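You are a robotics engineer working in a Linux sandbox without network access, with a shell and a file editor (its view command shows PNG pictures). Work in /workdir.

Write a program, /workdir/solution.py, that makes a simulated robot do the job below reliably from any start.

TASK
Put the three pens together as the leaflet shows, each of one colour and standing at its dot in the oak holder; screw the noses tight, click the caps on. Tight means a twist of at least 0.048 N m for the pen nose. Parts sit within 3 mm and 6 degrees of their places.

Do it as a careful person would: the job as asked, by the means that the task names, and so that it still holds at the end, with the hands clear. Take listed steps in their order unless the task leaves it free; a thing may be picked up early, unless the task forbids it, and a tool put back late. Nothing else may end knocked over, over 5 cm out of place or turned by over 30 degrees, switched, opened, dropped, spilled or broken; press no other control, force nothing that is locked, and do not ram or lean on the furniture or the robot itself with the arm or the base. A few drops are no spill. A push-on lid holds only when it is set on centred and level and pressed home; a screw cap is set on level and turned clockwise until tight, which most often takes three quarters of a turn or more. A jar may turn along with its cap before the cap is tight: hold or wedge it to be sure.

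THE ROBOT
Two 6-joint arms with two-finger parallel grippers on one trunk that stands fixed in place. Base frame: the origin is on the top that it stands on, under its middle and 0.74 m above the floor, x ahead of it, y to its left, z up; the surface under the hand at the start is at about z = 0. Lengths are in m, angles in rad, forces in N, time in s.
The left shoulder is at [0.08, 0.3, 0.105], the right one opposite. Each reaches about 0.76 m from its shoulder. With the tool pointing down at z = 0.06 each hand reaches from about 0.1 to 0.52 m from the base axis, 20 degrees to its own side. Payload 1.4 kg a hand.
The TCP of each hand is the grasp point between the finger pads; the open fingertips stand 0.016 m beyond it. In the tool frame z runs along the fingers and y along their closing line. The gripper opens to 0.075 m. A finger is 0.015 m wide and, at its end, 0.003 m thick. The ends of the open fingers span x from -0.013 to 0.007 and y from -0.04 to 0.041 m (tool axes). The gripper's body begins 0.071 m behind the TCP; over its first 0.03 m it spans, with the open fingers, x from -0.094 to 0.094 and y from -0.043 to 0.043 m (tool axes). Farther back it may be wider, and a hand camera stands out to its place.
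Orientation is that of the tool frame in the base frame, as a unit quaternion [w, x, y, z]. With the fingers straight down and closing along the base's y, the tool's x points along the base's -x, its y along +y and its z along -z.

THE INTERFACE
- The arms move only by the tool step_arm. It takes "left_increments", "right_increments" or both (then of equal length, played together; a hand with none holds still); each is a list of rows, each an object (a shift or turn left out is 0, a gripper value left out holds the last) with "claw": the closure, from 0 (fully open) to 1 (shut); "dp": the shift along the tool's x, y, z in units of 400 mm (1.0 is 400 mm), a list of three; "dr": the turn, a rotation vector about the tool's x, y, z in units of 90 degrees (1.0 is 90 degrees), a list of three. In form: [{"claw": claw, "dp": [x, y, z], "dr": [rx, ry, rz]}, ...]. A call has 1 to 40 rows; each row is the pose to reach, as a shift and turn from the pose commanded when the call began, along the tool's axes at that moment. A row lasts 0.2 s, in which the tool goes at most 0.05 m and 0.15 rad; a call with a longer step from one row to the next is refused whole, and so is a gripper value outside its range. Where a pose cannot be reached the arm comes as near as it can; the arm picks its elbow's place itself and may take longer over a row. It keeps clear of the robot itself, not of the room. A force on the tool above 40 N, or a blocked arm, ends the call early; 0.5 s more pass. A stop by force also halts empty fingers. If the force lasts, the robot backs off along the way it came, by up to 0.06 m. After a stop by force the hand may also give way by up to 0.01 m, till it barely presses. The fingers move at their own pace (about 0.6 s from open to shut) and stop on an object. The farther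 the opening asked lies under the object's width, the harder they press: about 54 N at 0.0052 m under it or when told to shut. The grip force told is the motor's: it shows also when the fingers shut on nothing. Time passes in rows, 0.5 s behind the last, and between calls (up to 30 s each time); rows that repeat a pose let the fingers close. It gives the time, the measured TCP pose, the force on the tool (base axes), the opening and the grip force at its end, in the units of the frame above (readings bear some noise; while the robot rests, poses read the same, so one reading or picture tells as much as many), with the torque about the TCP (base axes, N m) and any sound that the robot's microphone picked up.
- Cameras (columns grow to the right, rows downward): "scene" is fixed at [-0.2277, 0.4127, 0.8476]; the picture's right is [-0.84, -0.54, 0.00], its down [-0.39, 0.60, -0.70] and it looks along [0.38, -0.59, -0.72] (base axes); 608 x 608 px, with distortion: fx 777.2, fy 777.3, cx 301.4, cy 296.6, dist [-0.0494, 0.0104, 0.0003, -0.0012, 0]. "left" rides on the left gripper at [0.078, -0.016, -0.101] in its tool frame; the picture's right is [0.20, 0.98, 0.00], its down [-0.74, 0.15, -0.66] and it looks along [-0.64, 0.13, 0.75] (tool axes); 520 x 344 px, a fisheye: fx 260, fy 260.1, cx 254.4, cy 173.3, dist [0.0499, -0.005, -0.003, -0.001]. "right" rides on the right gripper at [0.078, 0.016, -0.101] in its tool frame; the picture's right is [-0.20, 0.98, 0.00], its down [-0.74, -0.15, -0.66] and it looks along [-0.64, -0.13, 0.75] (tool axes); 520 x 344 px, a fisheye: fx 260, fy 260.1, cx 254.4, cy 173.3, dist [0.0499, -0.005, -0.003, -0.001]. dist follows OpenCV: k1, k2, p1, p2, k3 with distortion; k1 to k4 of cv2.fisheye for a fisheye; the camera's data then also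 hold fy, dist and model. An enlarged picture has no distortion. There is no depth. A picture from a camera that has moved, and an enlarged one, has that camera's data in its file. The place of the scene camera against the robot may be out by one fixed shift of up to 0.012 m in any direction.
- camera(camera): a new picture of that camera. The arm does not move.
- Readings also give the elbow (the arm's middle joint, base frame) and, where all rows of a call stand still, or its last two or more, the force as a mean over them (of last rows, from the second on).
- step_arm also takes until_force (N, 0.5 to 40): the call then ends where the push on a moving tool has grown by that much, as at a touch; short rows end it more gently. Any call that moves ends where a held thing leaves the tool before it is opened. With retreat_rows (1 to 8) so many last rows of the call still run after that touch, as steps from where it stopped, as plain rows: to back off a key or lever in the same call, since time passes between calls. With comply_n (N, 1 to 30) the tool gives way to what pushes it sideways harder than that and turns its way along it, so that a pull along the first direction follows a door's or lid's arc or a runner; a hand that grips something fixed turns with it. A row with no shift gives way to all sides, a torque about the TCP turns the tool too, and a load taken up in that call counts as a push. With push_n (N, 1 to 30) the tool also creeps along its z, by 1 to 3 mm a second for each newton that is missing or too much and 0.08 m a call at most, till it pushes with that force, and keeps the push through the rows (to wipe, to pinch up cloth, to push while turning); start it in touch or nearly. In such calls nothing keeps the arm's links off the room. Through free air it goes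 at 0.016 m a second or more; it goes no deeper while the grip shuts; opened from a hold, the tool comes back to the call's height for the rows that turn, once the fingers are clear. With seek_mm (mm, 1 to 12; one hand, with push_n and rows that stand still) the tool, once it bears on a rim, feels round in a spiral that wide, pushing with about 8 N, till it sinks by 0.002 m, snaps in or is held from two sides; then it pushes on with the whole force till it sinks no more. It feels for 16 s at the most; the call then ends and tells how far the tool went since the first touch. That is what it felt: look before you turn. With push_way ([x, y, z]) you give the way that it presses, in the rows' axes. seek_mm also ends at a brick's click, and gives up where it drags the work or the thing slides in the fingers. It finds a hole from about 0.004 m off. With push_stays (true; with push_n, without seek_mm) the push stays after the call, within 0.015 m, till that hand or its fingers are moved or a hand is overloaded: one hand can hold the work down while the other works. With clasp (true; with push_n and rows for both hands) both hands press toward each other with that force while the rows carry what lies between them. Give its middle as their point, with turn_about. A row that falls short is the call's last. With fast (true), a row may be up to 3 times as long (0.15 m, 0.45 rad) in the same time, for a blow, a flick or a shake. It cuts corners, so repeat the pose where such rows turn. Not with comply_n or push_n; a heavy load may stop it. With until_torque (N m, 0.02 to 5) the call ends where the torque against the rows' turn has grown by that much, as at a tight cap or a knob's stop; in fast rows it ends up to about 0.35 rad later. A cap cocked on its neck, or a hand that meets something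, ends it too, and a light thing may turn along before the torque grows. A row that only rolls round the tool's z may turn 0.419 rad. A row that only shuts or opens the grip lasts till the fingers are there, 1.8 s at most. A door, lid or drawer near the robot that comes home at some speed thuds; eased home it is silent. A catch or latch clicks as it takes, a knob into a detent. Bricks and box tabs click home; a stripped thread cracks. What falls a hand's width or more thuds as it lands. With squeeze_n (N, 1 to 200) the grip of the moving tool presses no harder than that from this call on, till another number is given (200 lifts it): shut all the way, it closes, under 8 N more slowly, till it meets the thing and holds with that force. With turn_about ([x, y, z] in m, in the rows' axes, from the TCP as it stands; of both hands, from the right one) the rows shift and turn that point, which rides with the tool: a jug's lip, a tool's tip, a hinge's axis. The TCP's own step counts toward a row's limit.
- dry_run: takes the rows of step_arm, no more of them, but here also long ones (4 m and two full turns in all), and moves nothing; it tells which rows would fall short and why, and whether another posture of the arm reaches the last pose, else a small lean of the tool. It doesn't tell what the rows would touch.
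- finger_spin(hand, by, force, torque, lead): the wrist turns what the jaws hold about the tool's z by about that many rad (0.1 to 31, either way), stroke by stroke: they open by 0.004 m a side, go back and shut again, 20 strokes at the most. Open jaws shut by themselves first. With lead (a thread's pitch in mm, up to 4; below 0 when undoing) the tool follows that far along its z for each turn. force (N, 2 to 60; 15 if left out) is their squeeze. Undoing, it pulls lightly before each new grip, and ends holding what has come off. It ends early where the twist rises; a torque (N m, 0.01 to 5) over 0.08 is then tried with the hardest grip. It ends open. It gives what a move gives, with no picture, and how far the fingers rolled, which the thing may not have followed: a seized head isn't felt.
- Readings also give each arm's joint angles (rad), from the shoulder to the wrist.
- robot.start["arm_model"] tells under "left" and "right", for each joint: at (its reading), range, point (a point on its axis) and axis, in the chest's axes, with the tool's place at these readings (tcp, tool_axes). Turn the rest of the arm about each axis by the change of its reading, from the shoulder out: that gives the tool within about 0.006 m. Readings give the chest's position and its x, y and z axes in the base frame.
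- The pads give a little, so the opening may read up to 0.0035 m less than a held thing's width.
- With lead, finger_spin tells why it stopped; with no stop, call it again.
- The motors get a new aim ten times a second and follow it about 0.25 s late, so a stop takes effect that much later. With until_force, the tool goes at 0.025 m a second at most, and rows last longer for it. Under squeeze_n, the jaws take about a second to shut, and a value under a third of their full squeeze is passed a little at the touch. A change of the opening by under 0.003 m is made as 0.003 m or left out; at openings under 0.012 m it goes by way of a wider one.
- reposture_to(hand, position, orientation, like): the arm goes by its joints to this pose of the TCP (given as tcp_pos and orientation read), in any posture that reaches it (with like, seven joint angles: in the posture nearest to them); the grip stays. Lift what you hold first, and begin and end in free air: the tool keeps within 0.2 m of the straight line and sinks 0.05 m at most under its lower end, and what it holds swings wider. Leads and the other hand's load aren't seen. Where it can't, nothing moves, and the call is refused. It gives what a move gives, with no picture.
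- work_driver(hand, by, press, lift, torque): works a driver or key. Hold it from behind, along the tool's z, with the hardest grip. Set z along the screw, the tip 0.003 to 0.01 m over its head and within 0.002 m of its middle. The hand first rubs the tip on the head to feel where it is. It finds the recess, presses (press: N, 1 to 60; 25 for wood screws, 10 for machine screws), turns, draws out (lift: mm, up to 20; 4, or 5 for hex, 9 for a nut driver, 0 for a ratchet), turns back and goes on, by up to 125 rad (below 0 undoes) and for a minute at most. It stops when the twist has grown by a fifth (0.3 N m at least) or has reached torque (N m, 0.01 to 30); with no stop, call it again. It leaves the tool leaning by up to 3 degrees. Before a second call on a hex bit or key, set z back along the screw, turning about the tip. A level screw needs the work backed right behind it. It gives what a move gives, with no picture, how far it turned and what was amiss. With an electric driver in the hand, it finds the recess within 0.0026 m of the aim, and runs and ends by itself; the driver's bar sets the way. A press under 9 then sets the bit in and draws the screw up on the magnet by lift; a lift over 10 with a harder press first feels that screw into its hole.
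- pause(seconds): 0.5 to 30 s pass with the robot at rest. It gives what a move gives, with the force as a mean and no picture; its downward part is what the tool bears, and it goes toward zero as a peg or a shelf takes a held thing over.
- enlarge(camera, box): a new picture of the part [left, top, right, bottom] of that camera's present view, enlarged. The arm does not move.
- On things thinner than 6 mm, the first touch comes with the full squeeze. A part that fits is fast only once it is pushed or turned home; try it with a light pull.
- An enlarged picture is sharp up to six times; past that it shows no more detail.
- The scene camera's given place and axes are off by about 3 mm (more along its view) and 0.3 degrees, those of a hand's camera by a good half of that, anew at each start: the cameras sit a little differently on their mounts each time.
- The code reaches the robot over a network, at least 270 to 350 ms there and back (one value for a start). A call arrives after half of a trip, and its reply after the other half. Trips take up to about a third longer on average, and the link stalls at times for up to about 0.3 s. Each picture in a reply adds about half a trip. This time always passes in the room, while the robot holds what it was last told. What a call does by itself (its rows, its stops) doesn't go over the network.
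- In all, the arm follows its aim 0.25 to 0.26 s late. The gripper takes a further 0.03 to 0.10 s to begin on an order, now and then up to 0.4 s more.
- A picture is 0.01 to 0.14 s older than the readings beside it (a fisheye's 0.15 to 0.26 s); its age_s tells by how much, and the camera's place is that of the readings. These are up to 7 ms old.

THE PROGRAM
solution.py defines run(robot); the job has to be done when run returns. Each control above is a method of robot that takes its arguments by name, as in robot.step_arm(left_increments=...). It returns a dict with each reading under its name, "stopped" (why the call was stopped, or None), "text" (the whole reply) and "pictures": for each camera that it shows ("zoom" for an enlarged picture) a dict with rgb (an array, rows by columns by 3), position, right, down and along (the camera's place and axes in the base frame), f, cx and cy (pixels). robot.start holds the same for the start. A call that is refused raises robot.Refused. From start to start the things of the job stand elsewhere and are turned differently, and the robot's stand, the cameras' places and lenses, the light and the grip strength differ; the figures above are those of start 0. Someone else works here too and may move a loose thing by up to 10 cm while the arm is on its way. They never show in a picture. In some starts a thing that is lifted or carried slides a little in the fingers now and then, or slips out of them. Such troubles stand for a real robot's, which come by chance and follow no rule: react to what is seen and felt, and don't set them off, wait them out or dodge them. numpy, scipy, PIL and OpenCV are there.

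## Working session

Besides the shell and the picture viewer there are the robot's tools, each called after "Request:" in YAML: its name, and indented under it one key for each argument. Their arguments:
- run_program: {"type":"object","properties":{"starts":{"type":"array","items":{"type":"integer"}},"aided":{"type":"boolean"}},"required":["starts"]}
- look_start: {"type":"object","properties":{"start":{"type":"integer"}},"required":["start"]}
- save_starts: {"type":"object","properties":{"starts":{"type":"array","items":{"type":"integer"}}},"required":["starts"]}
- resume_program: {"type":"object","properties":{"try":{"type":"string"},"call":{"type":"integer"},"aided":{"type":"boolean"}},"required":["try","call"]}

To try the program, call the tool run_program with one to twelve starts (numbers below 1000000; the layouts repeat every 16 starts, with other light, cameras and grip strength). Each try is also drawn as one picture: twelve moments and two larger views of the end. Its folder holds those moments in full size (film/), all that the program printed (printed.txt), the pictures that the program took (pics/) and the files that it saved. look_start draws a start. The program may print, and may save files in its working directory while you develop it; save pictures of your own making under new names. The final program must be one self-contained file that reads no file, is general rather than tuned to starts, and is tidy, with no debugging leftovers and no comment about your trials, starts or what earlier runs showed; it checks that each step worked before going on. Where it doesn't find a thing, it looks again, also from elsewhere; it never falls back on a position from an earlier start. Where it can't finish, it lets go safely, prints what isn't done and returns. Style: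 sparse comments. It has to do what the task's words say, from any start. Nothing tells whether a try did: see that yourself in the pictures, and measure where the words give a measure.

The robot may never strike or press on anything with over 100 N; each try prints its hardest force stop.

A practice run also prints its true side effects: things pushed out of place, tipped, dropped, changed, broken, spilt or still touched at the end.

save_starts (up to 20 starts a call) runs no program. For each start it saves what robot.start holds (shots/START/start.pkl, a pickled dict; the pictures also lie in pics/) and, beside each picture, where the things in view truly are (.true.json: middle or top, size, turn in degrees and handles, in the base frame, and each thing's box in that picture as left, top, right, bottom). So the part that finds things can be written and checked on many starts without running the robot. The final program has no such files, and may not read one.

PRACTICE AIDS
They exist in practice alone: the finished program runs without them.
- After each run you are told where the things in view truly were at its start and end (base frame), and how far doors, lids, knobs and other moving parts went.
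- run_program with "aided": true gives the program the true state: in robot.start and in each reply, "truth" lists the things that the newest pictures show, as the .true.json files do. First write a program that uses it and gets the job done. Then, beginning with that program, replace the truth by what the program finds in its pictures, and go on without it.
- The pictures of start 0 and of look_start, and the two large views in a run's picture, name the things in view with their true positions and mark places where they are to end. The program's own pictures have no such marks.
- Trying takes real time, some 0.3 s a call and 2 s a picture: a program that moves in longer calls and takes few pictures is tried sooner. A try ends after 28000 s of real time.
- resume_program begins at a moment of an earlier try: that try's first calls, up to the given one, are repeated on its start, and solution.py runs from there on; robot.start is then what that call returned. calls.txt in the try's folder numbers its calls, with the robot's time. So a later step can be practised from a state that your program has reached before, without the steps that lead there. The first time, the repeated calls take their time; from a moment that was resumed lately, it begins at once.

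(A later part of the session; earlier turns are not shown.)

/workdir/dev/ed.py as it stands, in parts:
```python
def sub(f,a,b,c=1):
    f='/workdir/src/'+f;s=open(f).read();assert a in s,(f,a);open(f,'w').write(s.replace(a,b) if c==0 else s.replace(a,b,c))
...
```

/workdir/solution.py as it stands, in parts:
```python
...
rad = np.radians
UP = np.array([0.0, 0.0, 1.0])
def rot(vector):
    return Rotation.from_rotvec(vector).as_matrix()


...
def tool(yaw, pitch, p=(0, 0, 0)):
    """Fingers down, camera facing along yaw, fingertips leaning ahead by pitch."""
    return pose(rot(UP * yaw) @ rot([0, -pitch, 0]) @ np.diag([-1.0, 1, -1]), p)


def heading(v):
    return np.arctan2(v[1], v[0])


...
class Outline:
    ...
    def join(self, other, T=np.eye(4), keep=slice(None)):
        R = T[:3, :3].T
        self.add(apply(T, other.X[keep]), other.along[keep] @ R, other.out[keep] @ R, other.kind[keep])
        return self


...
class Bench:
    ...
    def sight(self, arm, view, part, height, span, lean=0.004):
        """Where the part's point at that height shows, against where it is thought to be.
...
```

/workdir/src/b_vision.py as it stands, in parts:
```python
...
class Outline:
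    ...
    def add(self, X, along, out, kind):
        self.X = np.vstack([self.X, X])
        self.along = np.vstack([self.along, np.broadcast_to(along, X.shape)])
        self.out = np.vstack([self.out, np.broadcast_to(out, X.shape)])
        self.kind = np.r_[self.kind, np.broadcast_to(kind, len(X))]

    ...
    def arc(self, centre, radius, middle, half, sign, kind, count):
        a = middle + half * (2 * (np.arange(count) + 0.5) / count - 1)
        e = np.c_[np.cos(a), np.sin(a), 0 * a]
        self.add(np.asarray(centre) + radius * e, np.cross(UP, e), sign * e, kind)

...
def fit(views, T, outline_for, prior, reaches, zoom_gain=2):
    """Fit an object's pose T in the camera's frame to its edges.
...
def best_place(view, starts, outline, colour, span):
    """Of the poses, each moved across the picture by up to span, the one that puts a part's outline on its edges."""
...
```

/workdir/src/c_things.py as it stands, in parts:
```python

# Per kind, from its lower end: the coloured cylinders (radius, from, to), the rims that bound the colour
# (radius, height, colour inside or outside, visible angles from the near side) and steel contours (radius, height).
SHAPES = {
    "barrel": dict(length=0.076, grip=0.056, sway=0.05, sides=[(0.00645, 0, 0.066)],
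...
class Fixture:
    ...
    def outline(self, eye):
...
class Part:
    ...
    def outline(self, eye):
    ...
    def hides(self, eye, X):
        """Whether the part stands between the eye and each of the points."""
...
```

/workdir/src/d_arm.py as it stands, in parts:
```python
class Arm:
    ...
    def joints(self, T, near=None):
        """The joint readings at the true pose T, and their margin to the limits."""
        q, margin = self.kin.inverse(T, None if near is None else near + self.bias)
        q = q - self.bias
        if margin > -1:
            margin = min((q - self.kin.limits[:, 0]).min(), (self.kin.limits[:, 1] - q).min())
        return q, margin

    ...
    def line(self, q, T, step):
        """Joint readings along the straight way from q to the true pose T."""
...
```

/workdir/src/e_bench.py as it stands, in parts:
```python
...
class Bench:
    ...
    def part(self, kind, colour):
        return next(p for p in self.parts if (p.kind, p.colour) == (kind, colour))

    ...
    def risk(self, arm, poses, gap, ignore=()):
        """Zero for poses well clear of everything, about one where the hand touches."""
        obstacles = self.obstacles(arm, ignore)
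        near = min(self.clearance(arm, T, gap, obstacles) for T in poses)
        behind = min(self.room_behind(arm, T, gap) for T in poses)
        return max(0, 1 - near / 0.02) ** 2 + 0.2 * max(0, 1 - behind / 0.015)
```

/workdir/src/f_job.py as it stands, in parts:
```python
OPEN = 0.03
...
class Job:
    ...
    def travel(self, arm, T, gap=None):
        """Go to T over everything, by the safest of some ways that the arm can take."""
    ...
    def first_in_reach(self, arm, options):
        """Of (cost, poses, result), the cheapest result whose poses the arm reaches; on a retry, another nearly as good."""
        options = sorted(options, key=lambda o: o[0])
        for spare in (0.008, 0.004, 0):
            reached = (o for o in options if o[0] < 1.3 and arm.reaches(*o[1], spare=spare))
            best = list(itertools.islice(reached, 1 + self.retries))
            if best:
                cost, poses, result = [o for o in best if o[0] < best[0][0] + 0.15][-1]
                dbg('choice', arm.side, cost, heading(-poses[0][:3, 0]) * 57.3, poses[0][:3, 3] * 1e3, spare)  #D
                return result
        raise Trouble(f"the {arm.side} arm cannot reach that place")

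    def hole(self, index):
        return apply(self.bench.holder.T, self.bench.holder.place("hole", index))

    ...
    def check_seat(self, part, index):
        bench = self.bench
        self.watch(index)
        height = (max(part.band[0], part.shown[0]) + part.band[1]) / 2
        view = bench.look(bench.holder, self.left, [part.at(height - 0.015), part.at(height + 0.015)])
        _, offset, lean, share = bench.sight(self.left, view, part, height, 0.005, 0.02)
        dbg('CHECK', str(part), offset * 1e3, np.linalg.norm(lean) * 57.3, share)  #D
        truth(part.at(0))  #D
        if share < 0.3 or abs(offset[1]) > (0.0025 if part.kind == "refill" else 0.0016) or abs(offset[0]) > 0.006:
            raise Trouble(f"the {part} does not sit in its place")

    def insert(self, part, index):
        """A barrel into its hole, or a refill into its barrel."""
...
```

```bash
cd /workdir && sed -n 270,520p src/f_job.py
```

```text
        self.align(index, barrel, 0.066, mouth + 0.009, 0.004, span=0.008)
        for _ in range(4):
            X = self.align(index, barrel, 0.066, mouth + 0.0025, 0.0006)
            if self.feel_in(bench.holder, X, mouth, part.grip - 0.022 if barrel else 0.027):
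                break
            self.right.go(self.holding(X, mouth + 0.006), step=0.003)
        else:
            raise Trouble(f"the {part} does not go in")
        self.let_go(part, index)

    def mount_nose(self, nose, index):
        arm, bench = self.right, self.bench
        barrel, refill = bench.part("barrel", nose.colour), bench.part("refill", nose.colour)
        stub = barrel.at(barrel.length)[2]
        refill.shown = [stub - SEATS["refill"], refill.length]
        self.watch(index)
        self.bring(nose, index, TIP, rad([30, 15, 45, 0]))
        for attempt in range(6):
            X = self.align(index, refill, 0.09, TIP + 0.004, 0.0007, span=0.006)
            if self.lower(X + scatter(attempt, 0.0015), TIP - 0.018) < 0.003:
                break
            arm.go(self.holding(X, TIP + 0.004), step=0.003)
        else:
            raise Trouble(f"the {nose} does not pass over the refill")
        refill.shown = [0, 0]
        for attempt in range(25):
            X = self.align(index, barrel, 0.066, stub + 0.002, 0.00035, aside=scatter(attempt * (attempt > 1), 0.00045))
            self.lower(X, stub - 0.009)
            self.yaw -= rad(15)
            if self.lower(X, stub - 0.009) < 0.005:
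                break
            arm.go(self.holding(X, stub + 0.003), step=0.003, learn=False)
            self.yaw += rad(15)
        else:
            raise Trouble(f"the {nose} does not go onto the thread")
        bench.held = None
        self.seated(nose, index)
        self.turns, self.free = 0.0, []
        ck(self, 'on_' + nose.colour)  #D
        self.screw(nose, index, gripped=True)

    def stroke_range(self, X, wedge):
        """The yaws between which the hand can turn about the upright line through X."""
        arm, bench = self.right, self.bench
        pen = [p for p in bench.parts if np.linalg.norm(p.at(0)[:2] - X[:2]) < 0.02]
        ends = [self.yaw, self.yaw]
        for end, step, width in ((0, -15, 44), (1, 15, 119), (0, -15, 119)):
            while ends[1] - ends[0] < rad(width):
                poses = [bench.grasp(ends[end] + rad(step), 0, X + off) for off in (0, -0.04 * UP, wedge - 0.03 * UP)]
                if bench.risk(arm, poses[:1], OPEN, pen) > 0.6 or not arm.reaches(*poses, spare=0.004):
                    break
                ends[end] += rad(step)
        dbg('range', np.array(ends) * 57.3)  #D
        return ends

    def stroke(self, aim, first, last, stops=0):
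        """Turn clockwise while aiming at a point under the grip. Gives the mean press and twist, or None if stopped."""
        arm, bench = self.right, self.bench
        way, felt = arm.line(arm.aim, bench.grasp(first, 0, aim), 0.003), []
        for yaw in np.linspace(first, last, max(1, stops) + 1)[1:]:
            way += arm.line(way[-1] if way else arm.aim, bench.grasp(yaw, 0, aim), 0.01)
            if arm.play([*way, way[-1], way[-1]])["stopped"]:
                return None
            way = []
            felt.append((arm.force[2], arm.twist))
        dbg('   felt', np.array(felt).T[0], np.array(felt).T[1], (arm.aim - arm.q)[5] * 1e3)  #D
        arm.resync()
        return np.mean(felt, 0)

    def screw(self, nose, index, gripped=False):
        """Screw the nose home, pressing the barrel down; at the end the pen is also wedged in its hole."""
        arm, bench = self.right, self.bench
        X = nose.at(nose.grip + 0.001)
        sideways = np.cross(unit((X - arm.kin.base) * [1, 1, 0]), UP)
        low, high = self.stroke_range(X, sideways * WEDGE[1])
        if gripped and self.yaw > low + 0.1:
            self.stroke(X - UP * 0.012, self.yaw, low)
        depth, wedge, tight = 0.018, WEDGE[0], 0
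        for _ in range(int(8 * 2 * np.pi / max(high - low, rad(30)))):
            arm.jaws(OPEN)
            G = bench.grasp(high, 0, X)
            arm.go(G)
            bench.look(bench.holder)
            arm.settle(G, 0.0015)
            self.shut_on(nose, 54)
            last = self.turns > THREAD_TURNS
            measure = last or (self.turns > 0.6 and len(self.free) < 3)
            felt = self.stroke(X - UP * depth + sideways * wedge * last, high, low, 8 * measure)
            if felt is None:
                depth, wedge = 0.85 * depth, max(0.02, wedge - 0.005 * last)
                continue
            press, twist = felt
            self.turns += (high - low) / (2 * np.pi)
            dbg('stroke', self.turns, 'press', press, 'twist', twist, 'gain', twist - np.mean(self.free or [0]), 'depth', depth, wedge * last)  #D
            if measure: truth(X, True)  #D
            if last:
                tight += twist - np.mean(self.free) > 1.3 * TIGHT
                wedge = min(WEDGE[1], wedge + 0.005)
            elif measure:
                self.free.append(twist)
            if tight == 2:
                break
            depth = min(0.04, depth * np.clip((SCREW_PRESS / max(press, 1)) ** 0.6, 0.8, 1.2))
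        else:
            raise Trouble(f"the {nose} does not come tight")
        self.let_go(nose, index)

    def mount_cap(self, cap, index):
        arm, bench = self.right, self.bench
        nose = bench.part("nose", cap.colour)
        self.watch(index)
        self.bring(cap, index, TIP, [self.taken.turn])
        for _ in range(6):
            X = self.align(index, nose, 0.012, TIP + 0.006, 0.001, span=0.006)
            if self.lower(X, TIP - 0.014) < 0.004 and self.lower(X, SEATS["cap"] + 0.001) < 0.003:
                break
            arm.go(self.holding(X, TIP + 0.006), step=0.003)
        else:
            raise Trouble(f"the {cap} does not go over the nose")
        if not self.click():
            raise Trouble(f"the {cap} does not click")
        self.let_go(cap, index)

    def click(self):
        return any("snap" in self.right.push(force, rows=8)["text"] for force in (18, 24, 30, 30))

    def press_home(self, part, index):
        """Take hold again of a part that is in its pen, and finish it."""
        arm, bench = self.right, self.bench
        self.watch(index)
        G = bench.grasp(self.yaw, PITCH[part.kind], part.at(part.grip))
        self.come_down(bench.holder, G, (part.length - part.grip + 0.035, 0.012, 0), OPEN)
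        if part.kind == "nose":
            return self.screw(part, index)
        self.shut_on(part)
        if part.kind == "cap":
            self.click()
        else:
            arm.push(8, rows=8)
        self.let_go(part, index)

    def mount(self, part, index):
        """Do one step of the leaflet, from wherever the part has got to."""
        bench = self.bench
        if part.fixture is bench.holder:
            self.press_home(part, index)
        else:
            if not bench.held:
                if part.kind in ("barrel", "refill"):
                    self.stand_aside()
                self.fetch(part, index)
            {"nose": self.mount_nose, "cap": self.mount_cap}.get(part.kind, self.insert)(part, index)
        self.check_seat(part, index)

    def back_off(self):
        """Lift the right hand, and what it holds, clear of the pens."""
        arm, bench = self.right, self.bench
        arm.resync()
        bench.carry_along()
        if not bench.held:
            arm.jaws(OPEN)
        lowest = bench.held.at(0)[2] if bench.held else arm.T[2, 3] - 0.016
        tops = [p.at(p.length)[2] for p in bench.parts
                if p is not bench.held and np.linalg.norm((p.T - arm.T)[:2, 3]) < 0.04]
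        rise = max([0.06, *tops]) + 0.012 - lowest
        if rise > 0:
            arm.go(shift(UP * rise) @ arm.T, step=0.005)

    def put_back(self):
        """Set the held part down where it was taken from."""
        bench, part = self.bench, self.bench.held
        rack, (place, over, turn, _) = part.fixture, self.taken
        depth = rack.top - place[2]
        if part.kind in ("barrel", "refill"):
            self.stand_aside()
        self.yaw = heading(rack.T[:3, 0]) + turn
        self.come_down(rack, self.holding(place, rack.top), (over - depth, 0.025, 0.014 if depth < 0.01 else 0.004))
        if depth < 0.01 or not self.feel_in(rack, place, rack.top, depth):
            self.lower(place, rack.top)
        bench.held = None
        self.back_off()

    def set_down(self):
        """Lower the held part until it meets something, and let go."""
        arm, bench = self.right, self.bench
        arm.go(shift(-UP * bench.held.at(0)[2]) @ arm.T, step=0.003, until_force=15)
        bench.held = None
        self.back_off()

    def steps(self):
        """The leaflet's order; among the pens, the one farthest from the left camera first."""
        order = sorted(range(3), key=lambda i: -np.linalg.norm(self.hole(i) - self.left.kin.base))
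        return [(self.bench.part(kind, self.bench.holder.colours["dot"][i]), i) for kind in SHAPES for i in order]

    def assemble(self):
        for part, index in self.steps():
            if part in self.done: continue  #D
            ck(self, '%02d' % len(self.done))  #D
            for self.retries in range(4):
                try:
                    self.mount(part, index)
                    break
                except self.setbacks as trouble:
                    print(f"Trouble with the {part}: {trouble}")
                    dbg('TROUBLE', trouble)  #D
                    self.back_off()
                    if self.retries == 3 or part.fixture is None:
                        raise
                    self.bench.hold = self.taken.hold if self.bench.held else self.bench.hold
                    self.watching = None
            self.done.append(part)

    def clear_hands(self):
        self.back_off()
        if self.bench.held:
            with contextlib.suppress(*self.setbacks):
                self.put_back()
        if self.bench.held:
            self.set_down()
        self.stand_aside()
        self.travel(self.right, self.rest_pose(self.right))

    def finish(self):
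        try:
            self.assemble()
        except self.setbacks:
            print("Not done:", ", ".join(str(part) for part, _ in self.steps() if part not in self.done))
        else:
            print("All three pens are assembled.")
        try:
            self.clear_hands()
        except self.setbacks as trouble:
            print(f"The hands could not be taken further away: {trouble}")
            self.right.jaws(OPEN)


def run(robot):
    job = Job(robot)
    _S['job'] = job  #D
    try:
        job.survey()
    except job.setbacks as trouble:
        print(f"Nothing is done: {trouble}")
    else:
        job.finish()
```

```bash
cd /workdir && cp -r src bak/src_055 && cat > dev/final.sh <<'EOF'
#!/bin/bash
cd /workdir
python3 - <<'PY'
import glob
parts = []
for f in sorted(glob.glob("src/[a-f]_*.py")):
    parts.append("".join(l for l in open(f) if not l.rstrip().endswith("#D")).strip("\n"))
open("solution.py", "w").write("\n\n\n".join(parts) + "\n")
PY
python3 -m py_compile solution.py && grep -nE 'dbg\(|overlay\(|keep\(|truth|ck\(|_S\b|#D' solution.py; python3 -m pyflakes solution.py 2>&1 | head; awk 'length>120{print FILENAME": "FNR": "length}' solution.py; wc -l solution.py
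EOF
chmod +x dev/final.sh; cat dev/ed.py; dev/final.sh; awk 'length>120 && !/#D$/{print FILENAME":"FNR": "$0}' src/*.py
```

```text
def sub(f,a,b,c=1):
    f='/workdir/src/'+f;s=open(f).read();assert a in s,(f,a);open(f,'w').write(s.replace(a,b) if c==0 else s.replace(a,b,c))
def between(f,a,b,new):
    f='/workdir/src/'+f;s=open(f).read();i=s.index(a);j=s.index(b,i) if b else len(s);open(f,'w').write(s[:i]+new+s[j:])
115:            J = np.vstack([np.cross(axes, now[:3, 3] - points).T, axes.T])
194:        self.X = np.vstack([self.X, X])
195:        self.along = np.vstack([self.along, np.broadcast_to(along, X.shape)])
196:        self.out = np.vstack([self.out, np.broadcast_to(out, X.shape)])
280:    image = cv2.GaussianBlur(np.dstack([view.rgb, np.clip(tint(view.rgb, colour), 0, 0.25)]), (0, 0), 1.2)
283:    shifts = np.stack(np.meshgrid(steps, steps), -1).reshape(-1, 2)
362:    def stock(self):
466:    return np.vstack([side, side * [1, -1, 1, 1], middle])
513:        J = np.vstack([np.cross(axes, (T @ self.mount)[:3, 3] - points).T, axes.T])
569:        steps = np.diff(np.vstack([self.q, way]), axis=0)
776:            self.parts = fixture.stock()
803:        self.parts = [part for fixture in self.fixtures.values() for part in fixture.stock()]
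905:        return np.vstack([t.solid() for t in things] + [other.solid(other.T, other.gap)])
913:            balls = np.vstack([balls, np.c_[apply(T @ self.hold @ inv(self.held.T), load[:, :3]), load[:, 3]]])
1304:        if not self.click():
1308:    def click(self):
1321:            self.click()
1353:    def put_back(self):
1398:                self.put_back()
python3.13: No module named pyflakes
solution.py: 262: 128
solution.py: 319: 121
solution.py: 415: 123
solution.py: 426: 125
solution.py: 602: 126
solution.py: 659: 122
solution.py: 862: 128
solution.py: 1029: 127
solution.py: 1036: 121
solution.py: 1047: 124
solution.py: 1089: 127
solution.py: 1094: 125
1425 solution.py
src/b_vision.py:142:         scale = np.concatenate([np.full(len(f[0]), max(0.5 if v.model else 1.2, w / 3)) for v, f, w in zip(views, found, wide)])
src/c_things.py:7:                    rims=[(0.00645, 0, 1, 0, 1.3), (0.0048, 0.066, -1, 0, 1.4), (0.00645, 0.066, 1, 1.3, 2.1)], steel=[]),
src/c_things.py:103:                 outline.line(radius * e + UP * low, radius * e + UP * high, e, self.colour, 2 + int((high - low) / 0.0015))
src/c_things.py:114:                 outline.arc(UP * z, radius, toward + side * (first + last) / 2, (last - first) / 2, sign, self.colour, count)
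src/d_arm.py:135:             if np.hypot(*miss[:2]) < tolerance * (1 + attempt / 15) and abs(miss[2]) < max(tolerance, 0.0012) and turn < 0.02:
src/d_arm.py:193:                         way.append(self.joints(tool(angle, rad(10), self.kin.base + rot(UP * angle) @ [0.26, 0, 0.1]))[0])
src/e_bench.py:180:         T, share, count = fit([view], best_place(view, starts, outline, part.colour, span), lambda U: outline, prior, (4, 2, 2))
src/f_job.py:101:         probe = hole + [np.cross(row, UP) * aside + UP * z for aside in (-0.004, 0, 0.004) for z in np.linspace(0.07, 0.13, 7)]
src/f_job.py:108:             hidden, in_line = (np.any([p.hides(eye, eye + k * (probe - eye)) for p in others], 0).mean() for k in (1, 2))
src/f_job.py:119:         """Of (cost, poses, result), the cheapest result whose poses the arm reaches; on a retry, another nearly as good."""
src/f_job.py:162:                 poses += [tool(heading(bench.holder.T[:3, 0]) + turn, pitch, self.hole(index) + UP * z) for z in (0.08, 0.135)]
src/f_job.py:167:             self.travel(arm, self.first_in_reach(arm, [(c + bench.risk(arm, [T], OPEN), [T], T) for c, T in lookouts]), OPEN)
```

```bash
cd /workdir && python3 - <<'EOF'
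import sys; sys.path.insert(0,'dev')
from ed import *
sub('b_vision.py','''        scale = np.concatenate([np.full(len(f[0]), max(0.5 if v.model else 1.2, w / 3)) for v, f, w in zip(views, found, wide)])
''','''        scale = np.repeat([max(0.5 if v.model else 1.2, w / 3) for v, w in zip(views, wide)],
                          [len(f[0]) for f in found])
''')
sub('c_things.py','''# Per kind, from its lower end: the coloured cylinders (radius, from, to), the rims that bound the colour
# (radius, height, colour inside or outside, visible angles from the near side) and steel contours (radius, height).
''','''# Per kind, measured from its lower end: where it is gripped, how far it may lean in the fingers,
# the coloured cylinders (radius, from, to), the rims that bound the colour (radius, height,
# colour inside or outside, visible angles from the near side) and steel contours (radius, height).
''')
sub('c_things.py','''(0.00645, 0.066, 1, 1.3, 2.1)], steel=[]),''','''(0.00645, 0.066, 1, 1.3, 2.1)],
                   steel=[]),''')
sub('c_things.py','''                outline.line(radius * e + UP * low, radius * e + UP * high, e, self.colour, 2 + int((high - low) / 0.0015))
''','''                count = 2 + int((high - low) / 0.0015)
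                outline.line(radius * e + UP * low, radius * e + UP * high, e, self.colour, count)
''')
sub('c_things.py','''                outline.arc(UP * z, radius, toward + side * (first + last) / 2, (last - first) / 2, sign, self.colour, count)
''','''                middle = toward + side * (first + last) / 2
                outline.arc(UP * z, radius, middle, (last - first) / 2, sign, self.colour, count)
''')
sub('d_arm.py','''            if np.hypot(*miss[:2]) < tolerance * (1 + attempt / 15) and abs(miss[2]) < max(tolerance, 0.0012) and turn < 0.02:
''','''            if (np.hypot(*miss[:2]) < tolerance * (1 + attempt / 15)
                    and abs(miss[2]) < max(tolerance, 0.0012) and turn < 0.02):
''')
sub('d_arm.py','''                        way.append(self.joints(tool(angle, rad(10), self.kin.base + rot(UP * angle) @ [0.26, 0, 0.1]))[0])
''','''                        wide = tool(angle, rad(10), self.kin.base + rot(UP * angle) @ [0.26, 0, 0.1])
                        way.append(self.joints(wide)[0])
''')
sub('e_bench.py','''        T, share, count = fit([view], best_place(view, starts, outline, part.colour, span), lambda U: outline, prior, (4, 2, 2))
''','''        T = best_place(view, starts, outline, part.colour, span)
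        T, share, count = fit([view], T, lambda U: outline, prior, (4, 2, 2))
''')
sub('e_bench.py','''        T, share, count = fit([view], T, lambda U: outline, prior, (4, 2, 2))
''','''        T, share, _ = fit([view], T, lambda U: outline, prior, (4, 2, 2))
        count = _  #D
''')
sub('f_job.py','''        probe = hole + [np.cross(row, UP) * aside + UP * z for aside in (-0.004, 0, 0.004) for z in np.linspace(0.07, 0.13, 7)]
''','''        probe = hole + [np.cross(row, UP) * aside + UP * z
                        for aside in (-0.004, 0, 0.004) for z in np.linspace(0.07, 0.13, 7)]
''')
sub('f_job.py','''            hidden, in_line = (np.any([p.hides(eye, eye + k * (probe - eye)) for p in others], 0).mean() for k in (1, 2))
''','''            hidden, in_line = (np.any([p.hides(eye, eye + k * (probe - eye)) for p in others], 0).mean()
                               for k in (1, 2))
''')
sub('f_job.py','''"""Of (cost, poses, result), the cheapest result whose poses the arm reaches; on a retry, another nearly as good."""''',
'''"""Of (cost, poses, result), the cheapest result that the arm reaches; on a retry, another nearly as good."""''')
sub('f_job.py','''                cost, poses, result = [o for o in best if o[0] < best[0][0] + 0.15][-1]
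''','''                cost, poses, result = [o for o in best if o[0] < best[0][0] + 0.15][-1]  #D
''')
sub('f_job.py','''                return result
''','''                return [result for cost, _, result in best if cost < best[0][0] + 0.15][-1]
''')
sub('f_job.py','''                poses += [tool(heading(bench.holder.T[:3, 0]) + turn, pitch, self.hole(index) + UP * z) for z in (0.08, 0.135)]
''','''                poses += [tool(heading(bench.holder.T[:3, 0]) + turn, pitch, self.hole(index) + UP * z)
                          for z in (0.08, 0.135)]
''')
sub('f_job.py','''            self.travel(arm, self.first_in_reach(arm, [(c + bench.risk(arm, [T], OPEN), [T], T) for c, T in lookouts]), OPEN)
''','''            lookout = self.first_in_reach(arm, [(cost + bench.risk(arm, [T], OPEN), [T], T) for cost, T in lookouts])
            self.travel(arm, lookout, OPEN)
''')
EOF
sed -i "s/ck\\\\(|/\\\\bck\\\\(|/" dev/final.sh; dev/final.sh
cat > dev/unused.py <<'EOF'
import ast,sys,collections,builtins
src=open('/workdir/solution.py').read(); t=ast.parse(src)
names=collections.Counter(); attrs=collections.Counter()
for n in ast.walk(t):
    if isinstance(n,ast.Name) and isinstance(n.ctx,ast.Load): names[n.id]+=1
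    if isinstance(n,ast.Attribute) and isinstance(n.ctx,ast.Load): attrs[n.attr]+=1
top=set()
for n in t.body:
    if isinstance(n,(ast.FunctionDef,ast.ClassDef)): top.add(n.name)
    elif isinstance(n,ast.Assign):
        for x in n.targets: top|={m.id for m in ast.walk(x) if isinstance(m,ast.Name)}
    elif isinstance(n,(ast.Import,ast.ImportFrom)): top|={(a.asname or a.name) for a in n.names}
print('unused top',[x for x in top if not names[x]])
for c in t.body:
    if isinstance(c,ast.ClassDef):
        for f in c.body:
            if isinstance(f,ast.FunctionDef) and not attrs[f.name] and not f.name.startswith('__'): print('unused method',c.name,f.name)
for n in ast.walk(t):
    if isinstance(n,ast.Attribute) and isinstance(n.ctx,ast.Store) and not attrs[n.attr]: print('unused attr',n.attr,n.lineno)
def funcs(b):
    for f in b:
        if isinstance(f,ast.FunctionDef): yield f
        elif isinstance(f,ast.ClassDef): yield from funcs(f.body)
for f in funcs(t.body):
    st={m.id for m in ast.walk(f) if isinstance(m,ast.Name) and isinstance(m.ctx,ast.Store)}|{m.arg for m in ast.walk(f) if isinstance(m,ast.arg)}|{m.name for m in ast.walk(f) if isinstance(m,(ast.FunctionDef,ast.ExceptHandler)) and m is not f and m.name}
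    ld={m.id for m in ast.walk(f) if isinstance(m,ast.Name) and isinstance(m.ctx,ast.Load)}
    if st-ld-{'_','self'}: print('unused local',f.name,st-ld-{'_','self'})
    if ld-st-top-set(dir(builtins)): print('UNDEFINED',f.name,ld-st-top-set(dir(builtins)))
EOF
python3 dev/unused.py; grep -n '#' solution.py
```

```text
python3.13: No module named pyflakes
1436 solution.py
unused top ['run']
unused local check_seat {'lean'}
316:# Per kind, measured from its lower end: where it is gripped, how far it may lean in the fingers,
317:# the coloured cylinders (radius, from, to), the rims that bound the colour (radius, height,
318:# colour inside or outside, visible angles from the near side) and steel contours (radius, height).
331:# Heights of the parts' lower ends in a finished pen in the holder.
336:# Per fixture: half its depth and length, its height, the spacing along its rows,
337:# and for each row its offset and the height on which it stands.
487:        # How far each joint stops short of its aim after moving down or up.
873:        # Steel edges match almost anything, so a refill's band must show its colour too.
949:# Places (x, y, yaw) of the right hand from which it searches the table.
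954:# Where a part stood, from what height and at what turn against its rack it was taken, and how it lay in the hand.
1092:        # A cap's clip lies along its rack's x: the pads must miss it.
```

```bash
cd /workdir && python3 - <<'EOF'
import sys; sys.path.insert(0,'dev')
from ed import *
sub('f_job.py','''        _, offset, lean, share = bench.sight(self.left, view, part, height, 0.005, 0.02)
''','''        _, offset, _, share = bench.sight(self.left, view, part, height, 0.005, 0.02)
        lean = _  #D
''')
EOF
dev/final.sh; python3 dev/unused.py; md5sum solution.py; cp solution.py bak/final_056.py
```

```text
python3.13: No module named pyflakes
1436 solution.py
unused top ['run']
4ed5b01a290e8cac158ebc90af2b9e51  solution.py
```

Request:
run_program:
  starts: [48,49,50,51,56,57,58,59,60,61,62,63]

```text
start 48: the program ran to its end; ended at 1843 s after 1002 calls; force stops 0; side effects: none; picture: runs/056_start48/film.png
truly, at the start (base frame, m): pen barrel middle [0.217, 0.075, 0.043], turned -90.0 degrees; pen refill middle [0.153, 0.025, 0.057], turned -90.0 degrees; pen barrel middle [0.217, 0.025, 0.043], turned -90.0 degrees; pen refill middle [0.153, 0.075, 0.057], turned -90.0 degrees; pen barrel middle [0.217, 0.125, 0.043], turned -90.0 degrees; pen refill middle [0.153, 0.125, 0.057], turned -90.0 degrees; pen nose middle [0.153, -0.445, 0.03], turned -90.0 degrees; pen cap middle [0.218, -0.395, 0.042], turned -90.0 degrees; pen nose middle [0.153, -0.345, 0.03], turned -90.0 degrees; pen cap middle [0.218, -0.345, 0.042], turned -90.0 degrees; pen nose middle [0.153, -0.395, 0.03], turned -90.0 degrees; pen cap middle [0.218, -0.445, 0.042], turned -90.0 degrees; leaflet middle [0.341, -0.048, 0.133], turned -89.0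 degrees; magazine file middle [0.475, -0.68, 0.155], turned -92.0 degrees
truly, at the end (base frame, m): pen barrel middle [0.193, -0.095, 0.044], turned 72.0 degrees; pen barrel middle [0.193, -0.16, 0.044], turned -177.0 degrees; pen barrel middle [0.193, -0.225, 0.044], turned -22.0 degrees; pen nose middle [0.193, -0.095, 0.09], turned -179.0 degrees; pen cap middle [0.194, -0.095, 0.105], turned -90.0 degrees; pen nose middle [0.193, -0.16, 0.09], turned -87.0 degrees; pen cap middle [0.194, -0.16, 0.105], turned -89.0 degrees; pen nose middle [0.193, -0.225, 0.09], turned -150.0 degrees; pen cap middle [0.194, -0.225, 0.105], turned -89.0 degrees; leaflet middle [0.341, -0.048, 0.133], turned -89.0 degrees; magazine file middle [0.475, -0.68, 0.155], turned -92.0 degrees
All three pens are assembled.

start 49: the program ran to its end; ended at 2164 s after 1136 calls; force stops 0; side effects: none; picture: runs/056_start49/film.png
truly, at the start (base frame, m): pen barrel middle [0.217, 0.075, 0.043], turned -90.0 degrees; pen refill middle [0.153, 0.025, 0.057], turned -90.0 degrees; pen barrel middle [0.217, 0.025, 0.043], turned -90.0 degrees; pen refill middle [0.153, 0.075, 0.057], turned -90.0 degrees; pen barrel middle [0.217, 0.125, 0.043], turned -90.0 degrees; pen refill middle [0.153, 0.125, 0.057], turned -90.0 degrees; pen nose middle [0.153, -0.445, 0.03], turned -90.0 degrees; pen cap middle [0.218, -0.395, 0.042], turned -90.0 degrees; pen nose middle [0.153, -0.345, 0.03], turned -90.0 degrees; pen cap middle [0.218, -0.345, 0.042], turned -90.0 degrees; pen nose middle [0.153, -0.395, 0.03], turned -90.0 degrees; pen cap middle [0.218, -0.445, 0.042], turned -90.0 degrees; magazine file middle [0.475, -0.68, 0.155], turned -92.0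 degrees; leaflet middle [0.419, -0.21, 0.133], turned -88.0 degrees
truly, at the end (base frame, m): pen barrel middle [0.193, -0.095, 0.044], turned -67.0 degrees; pen barrel middle [0.193, -0.16, 0.044], turned 158.0 degrees; pen barrel middle [0.193, -0.225, 0.044], turned -67.0 degrees; pen nose middle [0.193, -0.095, 0.09], turned 41.0 degrees; pen cap middle [0.194, -0.095, 0.105], turned -90.0 degrees; pen nose middle [0.193, -0.16, 0.09], turned -112.0 degrees; pen cap middle [0.194, -0.16, 0.105], turned -90.0 degrees; pen nose middle [0.193, -0.225, 0.09], turned 165.0 degrees; pen cap middle [0.194, -0.225, 0.105], turned -90.0 degrees; leaflet middle [0.419, -0.21, 0.133], turned -88.0 degrees; magazine file middle [0.475, -0.68, 0.155], turned -92.0 degrees
All three pens are assembled.

start 50: the simulator could not run this start; take another

start 51: the program ran to its end; ended at 2043 s after 1147 calls; force stops 0; side effects: none; picture: runs/056_start51/film.png
truly, at the start (base frame, m): pen barrel middle [0.217, 0.075, 0.043], turned -90.0 degrees; pen refill middle [0.153, 0.025, 0.057], turned -90.0 degrees; pen barrel middle [0.217, 0.025, 0.043], turned -90.0 degrees; pen refill middle [0.153, 0.075, 0.057], turned -90.0 degrees; pen barrel middle [0.217, 0.125, 0.043], turned -90.0 degrees; pen refill middle [0.153, 0.125, 0.057], turned -90.0 degrees; pen nose middle [0.153, -0.445, 0.03], turned -90.0 degrees; pen cap middle [0.218, -0.395, 0.042], turned -90.0 degrees; pen nose middle [0.153, -0.345, 0.03], turned -90.0 degrees; pen cap middle [0.218, -0.345, 0.042], turned -90.0 degrees; pen nose middle [0.153, -0.395, 0.03], turned -90.0 degrees; pen cap middle [0.218, -0.445, 0.042], turned -90.0 degrees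; magazine file middle [0.475, -0.68, 0.155], turned -92.0 degrees; leaflet middle [0.426, -0.152, 0.133], turned -77.0 degrees
truly, at the end (base frame, m): pen barrel middle [0.193, -0.095, 0.044], turned 70.0 degrees; pen barrel middle [0.193, -0.16, 0.044], turned 123.0 degrees; pen barrel middle [0.193, -0.225, 0.044], turned -22.0 degrees; pen nose middle [0.193, -0.095, 0.09], turned -160.0 degrees; pen cap middle [0.194, -0.095, 0.105], turned -90.0 degrees; pen nose middle [0.193, -0.16, 0.09], turned -133.0 degrees; pen cap middle [0.194, -0.16, 0.105], turned -89.0 degrees; pen nose middle [0.193, -0.225, 0.09], turned -149.0 degrees; pen cap middle [0.194, -0.225, 0.105], turned -89.0 degrees; leaflet middle [0.426, -0.152, 0.133], turned -77.0 degrees
All three pens are assembled.

start 56: the program ran to its end; ended at 2186 s after 1243 calls; force stops 0; side effects: none; picture: runs/056_start56/film.png
truly, at the start (base frame, m): pen barrel middle [0.217, 0.075, 0.043], turned -90.0 degrees; pen refill middle [0.153, 0.025, 0.057], turned -90.0 degrees; pen barrel middle [0.217, 0.025, 0.043], turned -90.0 degrees; pen refill middle [0.153, 0.075, 0.057], turned -90.0 degrees; pen barrel middle [0.217, 0.125, 0.043], turned -90.0 degrees; pen refill middle [0.153, 0.125, 0.057], turned -90.0 degrees; pen nose middle [0.153, -0.445, 0.03], turned -90.0 degrees; pen cap middle [0.218, -0.395, 0.042], turned -90.0 degrees; pen nose middle [0.153, -0.345, 0.03], turned -90.0 degrees; pen cap middle [0.218, -0.345, 0.042], turned -90.0 degrees; pen nose middle [0.153, -0.395, 0.03], turned -90.0 degrees; pen cap middle [0.218, -0.445, 0.042], turned -90.0 degrees; magazine file middle [0.475, -0.68, 0.155], turned -92.0 degrees; leaflet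 middle [0.439, -0.223, 0.133], turned -85.0 degrees
truly, at the end (base frame, m): pen barrel middle [0.193, -0.095, 0.044], turned 68.0 degrees; pen barrel middle [0.193, -0.16, 0.044], turned 89.0 degrees; pen barrel middle [0.193, -0.225, 0.044], turned -23.0 degrees; pen nose middle [0.193, -0.095, 0.09], turned 179.0 degrees; pen cap middle [0.194, -0.095, 0.105], turned -90.0 degrees; pen nose middle [0.193, -0.16, 0.09], turned 179.0 degrees; pen cap middle [0.194, -0.16, 0.105], turned -90.0 degrees; pen nose middle [0.193, -0.225, 0.09], turned -142.0 degrees; pen cap middle [0.194, -0.225, 0.105], turned -90.0 degrees; leaflet middle [0.439, -0.223, 0.133], turned -85.0 degrees; magazine file middle [0.475, -0.68, 0.155], turned -92.0 degrees
All three pens are assembled.

start 57: the program ran to its end; ended at 1848 s after 1066 calls; force stops 0; side effects: none; picture: runs/056_start57/film.png
truly, at the start (base frame, m): pen barrel middle [0.217, 0.075, 0.043], turned -90.0 degrees; pen refill middle [0.153, 0.025, 0.057], turned -90.0 degrees; pen barrel middle [0.217, 0.025, 0.043], turned -90.0 degrees; pen refill middle [0.153, 0.075, 0.057], turned -90.0 degrees; pen barrel middle [0.217, 0.125, 0.043], turned -90.0 degrees; pen refill middle [0.153, 0.125, 0.057], turned -90.0 degrees; pen nose middle [0.153, -0.445, 0.03], turned -90.0 degrees; pen cap middle [0.218, -0.395, 0.042], turned -90.0 degrees; pen nose middle [0.153, -0.345, 0.03], turned -90.0 degrees; pen cap middle [0.218, -0.345, 0.042], turned -90.0 degrees; pen nose middle [0.153, -0.395, 0.03], turned -90.0 degrees; pen cap middle [0.218, -0.445, 0.042], turned -90.0 degrees; leaflet middle [0.475, -0.056, 0.133], turned -97.0 degrees; magazine file middle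 [0.475, -0.68, 0.155], turned -92.0 degrees
truly, at the end (base frame, m): pen barrel middle [0.193, -0.095, 0.044], turned 161.0 degrees; pen barrel middle [0.193, -0.16, 0.044], turned -167.0 degrees; pen barrel middle [0.193, -0.225, 0.044], turned 104.0 degrees; pen nose middle [0.193, -0.095, 0.09], turned -100.0 degrees; pen cap middle [0.194, -0.095, 0.105], turned -90.0 degrees; pen nose middle [0.193, -0.16, 0.09], turned -67.0 degrees; pen cap middle [0.194, -0.16, 0.105], turned -90.0 degrees; pen nose middle [0.193, -0.225, 0.09], turned -20.0 degrees; pen cap middle [0.194, -0.225, 0.105], turned -90.0 degrees; leaflet middle [0.475, -0.056, 0.133], turned -97.0 degrees
All three pens are assembled.

start 58: the program ran to its end; ended at 2438 s after 1360 calls; force stops 0; side effects: none; picture: runs/056_start58/film.png
truly, at the start (base frame, m): pen barrel middle [0.217, 0.075, 0.043], turned -90.0 degrees; pen refill middle [0.153, 0.025, 0.057], turned -90.0 degrees; pen barrel middle [0.217, 0.025, 0.043], turned -90.0 degrees; pen refill middle [0.153, 0.075, 0.057], turned -90.0 degrees; pen barrel middle [0.217, 0.125, 0.043], turned -90.0 degrees; pen refill middle [0.153, 0.125, 0.057], turned -90.0 degrees; pen nose middle [0.153, -0.445, 0.03], turned -90.0 degrees; pen cap middle [0.218, -0.395, 0.042], turned -90.0 degrees; pen nose middle [0.153, -0.345, 0.03], turned -90.0 degrees; pen cap middle [0.218, -0.345, 0.042], turned -90.0 degrees; pen nose middle [0.153, -0.395, 0.03], turned -90.0 degrees; pen cap middle [0.218, -0.445, 0.042], turned -90.0 degrees; magazine file middle [0.475, -0.68, 0.155], turned -92.0 degrees; leaflet middle [0.351, -0.049, 0.133], turned -86.0 degrees
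truly, at the end (base frame, m): pen barrel middle [0.193, -0.095, 0.044], turned -101.0 degrees; pen barrel middle [0.193, -0.16, 0.044], turned -4.0 degrees; pen barrel middle [0.193, -0.225, 0.044], turned -82.0 degrees; pen nose middle [0.193, -0.095, 0.09], turned 6.0 degrees; pen cap middle [0.194, -0.095, 0.105], turned -89.0 degrees; pen nose middle [0.193, -0.16, 0.09], turned 96.0 degrees; pen cap middle [0.194, -0.16, 0.105], turned -89.0 degrees; pen nose middle [0.193, -0.225, 0.09], turned -145.0 degrees; pen cap middle [0.194, -0.225, 0.105], turned -90.0 degrees; leaflet middle [0.351, -0.049, 0.133], turned -86.0 degrees
All three pens are assembled.

start 59: the program ran to its end; ended at 2106 s after 1153 calls; force stops 0; side effects: none; picture: runs/056_start59/film.png
truly, at the start (base frame, m): pen barrel middle [0.217, 0.075, 0.043], turned -90.0 degrees; pen refill middle [0.153, 0.025, 0.057], turned -90.0 degrees; pen barrel middle [0.217, 0.025, 0.043], turned -90.0 degrees; pen refill middle [0.153, 0.075, 0.057], turned -90.0 degrees; pen barrel middle [0.217, 0.125, 0.043], turned -90.0 degrees; pen refill middle [0.153, 0.125, 0.057], turned -90.0 degrees; pen nose middle [0.153, -0.445, 0.03], turned -90.0 degrees; pen cap middle [0.218, -0.395, 0.042], turned -90.0 degrees; pen nose middle [0.153, -0.345, 0.03], turned -90.0 degrees; pen cap middle [0.218, -0.345, 0.042], turned -90.0 degrees; pen nose middle [0.153, -0.395, 0.03], turned -90.0 degrees; pen cap middle [0.218, -0.445, 0.042], turned -90.0 degrees; magazine file middle [0.475, -0.68, 0.155], turned -92.0 degrees; leaflet middle [0.441, -0.272, 0.133], turned -94.0 degrees
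truly, at the end (base frame, m): pen barrel middle [0.193, -0.095, 0.044], turned -22.0 degrees; pen barrel middle [0.193, -0.16, 0.044], turned -67.0 degrees; pen barrel middle [0.193, -0.225, 0.044], turned -112.0 degrees; pen nose middle [0.193, -0.095, 0.09], turned 100.0 degrees; pen cap middle [0.194, -0.095, 0.105], turned -90.0 degrees; pen nose middle [0.193, -0.16, 0.09], turned 38.0 degrees; pen cap middle [0.194, -0.16, 0.105], turned -89.0 degrees; pen nose middle [0.193, -0.225, 0.09], turned 120.0 degrees; pen cap middle [0.194, -0.225, 0.105], turned -90.0 degrees; leaflet middle [0.441, -0.272, 0.133], turned -94.0 degrees
All three pens are assembled.

start 60: the program ran to its end; ended at 1913 s after 1121 calls; force stops 1, the hardest at 40 N; side effects: none; picture: runs/056_start60/film.png
truly, at the start (base frame, m): pen barrel middle [0.217, 0.075, 0.043], turned -90.0 degrees; pen refill middle [0.153, 0.025, 0.057], turned -90.0 degrees; pen barrel middle [0.217, 0.025, 0.043], turned -90.0 degrees; pen refill middle [0.153, 0.075, 0.057], turned -90.0 degrees; pen barrel middle [0.217, 0.125, 0.043], turned -90.0 degrees; pen refill middle [0.153, 0.125, 0.057], turned -90.0 degrees; pen nose middle [0.153, -0.445, 0.03], turned -90.0 degrees; pen cap middle [0.218, -0.395, 0.042], turned -90.0 degrees; pen nose middle [0.153, -0.345, 0.03], turned -90.0 degrees; pen cap middle [0.218, -0.345, 0.042], turned -90.0 degrees; pen nose middle [0.153, -0.395, 0.03], turned -90.0 degrees; pen cap middle [0.218, -0.445, 0.042], turned -90.0 degrees; magazine file middle [0.475, -0.68, 0.155], turned -92.0 degrees; leaflet middle [0.454, -0.112, 0.133], turned -104.0 degrees
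truly, at the end (base frame, m): pen barrel middle [0.193, -0.095, 0.044], turned 81.0 degrees; pen barrel middle [0.193, -0.16, 0.044], turned 87.0 degrees; pen barrel middle [0.193, -0.225, 0.044], turned 16.0 degrees; pen nose middle [0.193, -0.095, 0.09], turned 178.0 degrees; pen cap middle [0.194, -0.095, 0.105], turned -91.0 degrees; pen nose middle [0.193, -0.16, 0.09], turned -172.0 degrees; pen cap middle [0.194, -0.16, 0.105], turned -90.0 degrees; pen nose middle [0.193, -0.225, 0.09], turned -78.0 degrees; pen cap middle [0.194, -0.225, 0.105], turned -89.0 degrees; leaflet middle [0.454, -0.112, 0.133], turned -104.0 degrees
All three pens are assembled.

start 61: the program ran to its end; ended at 2022 s after 1132 calls; force stops 0; side effects: none; picture: runs/056_start61/film.png
truly, at the start (base frame, m): pen barrel middle [0.217, 0.075, 0.043], turned -90.0 degrees; pen refill middle [0.153, 0.025, 0.057], turned -90.0 degrees; pen barrel middle [0.217, 0.025, 0.043], turned -90.0 degrees; pen refill middle [0.153, 0.075, 0.057], turned -90.0 degrees; pen barrel middle [0.217, 0.125, 0.043], turned -90.0 degrees; pen refill middle [0.153, 0.125, 0.057], turned -90.0 degrees; pen nose middle [0.153, -0.445, 0.03], turned -90.0 degrees; pen cap middle [0.218, -0.395, 0.042], turned -90.0 degrees; pen nose middle [0.153, -0.345, 0.03], turned -90.0 degrees; pen cap middle [0.218, -0.345, 0.042], turned -90.0 degrees; pen nose middle [0.153, -0.395, 0.03], turned -90.0 degrees; pen cap middle [0.218, -0.445, 0.042], turned -90.0 degrees; magazine file middle [0.475, -0.68, 0.155], turned -92.0 degrees; leaflet middle [0.458, -0.135, 0.133], turned -86.0 degrees
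truly, at the end (base frame, m): pen barrel middle [0.193, -0.095, 0.044], turned 100.0 degrees; pen barrel middle [0.193, -0.16, 0.044], turned 164.0 degrees; pen barrel middle [0.193, -0.225, 0.044], turned 65.0 degrees; pen nose middle [0.193, -0.095, 0.09], turned -138.0 degrees; pen cap middle [0.194, -0.095, 0.105], turned -90.0 degrees; pen nose middle [0.193, -0.16, 0.09], turned -82.0 degrees; pen cap middle [0.194, -0.16, 0.105], turned -90.0 degrees; pen nose middle [0.193, -0.225, 0.09], turned -44.0 degrees; pen cap middle [0.194, -0.225, 0.105], turned -90.0 degrees; leaflet middle [0.458, -0.135, 0.133], turned -86.0 degrees
All three pens are assembled.

start 62: the program ran to its end; ended at 2202 s after 1190 calls; force stops 0; side effects: none; picture: runs/056_start62/film.png
truly, at the start (base frame, m): pen barrel middle [0.217, 0.075, 0.043], turned -90.0 degrees; pen refill middle [0.153, 0.025, 0.057], turned -90.0 degrees; pen barrel middle [0.217, 0.025, 0.043], turned -90.0 degrees; pen refill middle [0.153, 0.075, 0.057], turned -90.0 degrees; pen barrel middle [0.217, 0.125, 0.043], turned -90.0 degrees; pen refill middle [0.153, 0.125, 0.057], turned -90.0 degrees; pen nose middle [0.153, -0.445, 0.03], turned -90.0 degrees; pen cap middle [0.218, -0.395, 0.042], turned -90.0 degrees; pen nose middle [0.153, -0.345, 0.03], turned -90.0 degrees; pen cap middle [0.218, -0.345, 0.042], turned -90.0 degrees; pen nose middle [0.153, -0.395, 0.03], turned -90.0 degrees; pen cap middle [0.218, -0.445, 0.042], turned -90.0 degrees; leaflet middle [0.381, -0.283, 0.133], turned -96.0 degrees; magazine file middle [0.475, -0.68, 0.155], turned -92.0 degrees
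truly, at the end (base frame, m): pen barrel middle [0.194, -0.095, 0.044], turned -71.0 degrees; pen barrel middle [0.193, -0.16, 0.044], turned 38.0 degrees; pen barrel middle [0.193, -0.225, 0.044], turned -82.0 degrees; pen nose middle [0.194, -0.095, 0.09], turned 63.0 degrees; pen cap middle [0.194, -0.095, 0.105], turned -90.0 degrees; pen nose middle [0.193, -0.16, 0.09], turned 130.0 degrees; pen cap middle [0.194, -0.16, 0.105], turned -90.0 degrees; pen nose middle [0.193, -0.225, 0.09], turned 140.0 degrees; pen cap middle [0.194, -0.225, 0.105], turned -90.0 degrees; leaflet middle [0.381, -0.283, 0.133], turned -96.0 degrees; magazine file middle [0.475, -0.68, 0.155], turned -92.0 degrees
All three pens are assembled.

start 63: the program ran to its end; ended at 1947 s after 1070 calls; force stops 0; side effects: none; picture: runs/056_start63/film.png
truly, at the start (base frame, m): pen barrel middle [0.217, 0.075, 0.043], turned -90.0 degrees; pen refill middle [0.153, 0.025, 0.057], turned -90.0 degrees; pen barrel middle [0.217, 0.025, 0.043], turned -90.0 degrees; pen refill middle [0.153, 0.075, 0.057], turned -90.0 degrees; pen barrel middle [0.217, 0.125, 0.043], turned -90.0 degrees; pen refill middle [0.153, 0.125, 0.057], turned -90.0 degrees; pen nose middle [0.153, -0.445, 0.03], turned -90.0 degrees; pen cap middle [0.218, -0.395, 0.042], turned -90.0 degrees; pen nose middle [0.153, -0.345, 0.03], turned -90.0 degrees; pen cap middle [0.218, -0.345, 0.042], turned -90.0 degrees; pen nose middle [0.153, -0.395, 0.03], turned -90.0 degrees; pen cap middle [0.218, -0.445, 0.042], turned -90.0 degrees; magazine file middle [0.475, -0.68, 0.155], turned -92.0 degrees; leaflet middle [0.476, -0.234, 0.133], turned -87.0 degrees
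truly, at the end (base frame, m): pen barrel middle [0.193, -0.095, 0.044], turned 109.0 degrees; pen barrel middle [0.193, -0.16, 0.044], turned 65.0 degrees; pen barrel middle [0.194, -0.224, 0.044], turned -18.0 degrees; pen nose middle [0.193, -0.095, 0.09], turned -141.0 degrees; pen cap middle [0.194, -0.095, 0.105], turned -90.0 degrees; pen nose middle [0.193, -0.16, 0.09], turned 156.0 degrees; pen cap middle [0.194, -0.16, 0.105], turned -89.0 degrees; pen nose middle [0.194, -0.224, 0.09], turned -146.0 degrees; pen cap middle [0.194, -0.224, 0.105], turned -89.0 degrees; leaflet middle [0.476, -0.234, 0.133], turned -87.0 degrees; magazine file middle [0.475, -0.68, 0.155], turned -92.0 degrees
All three pens are assembled.
```

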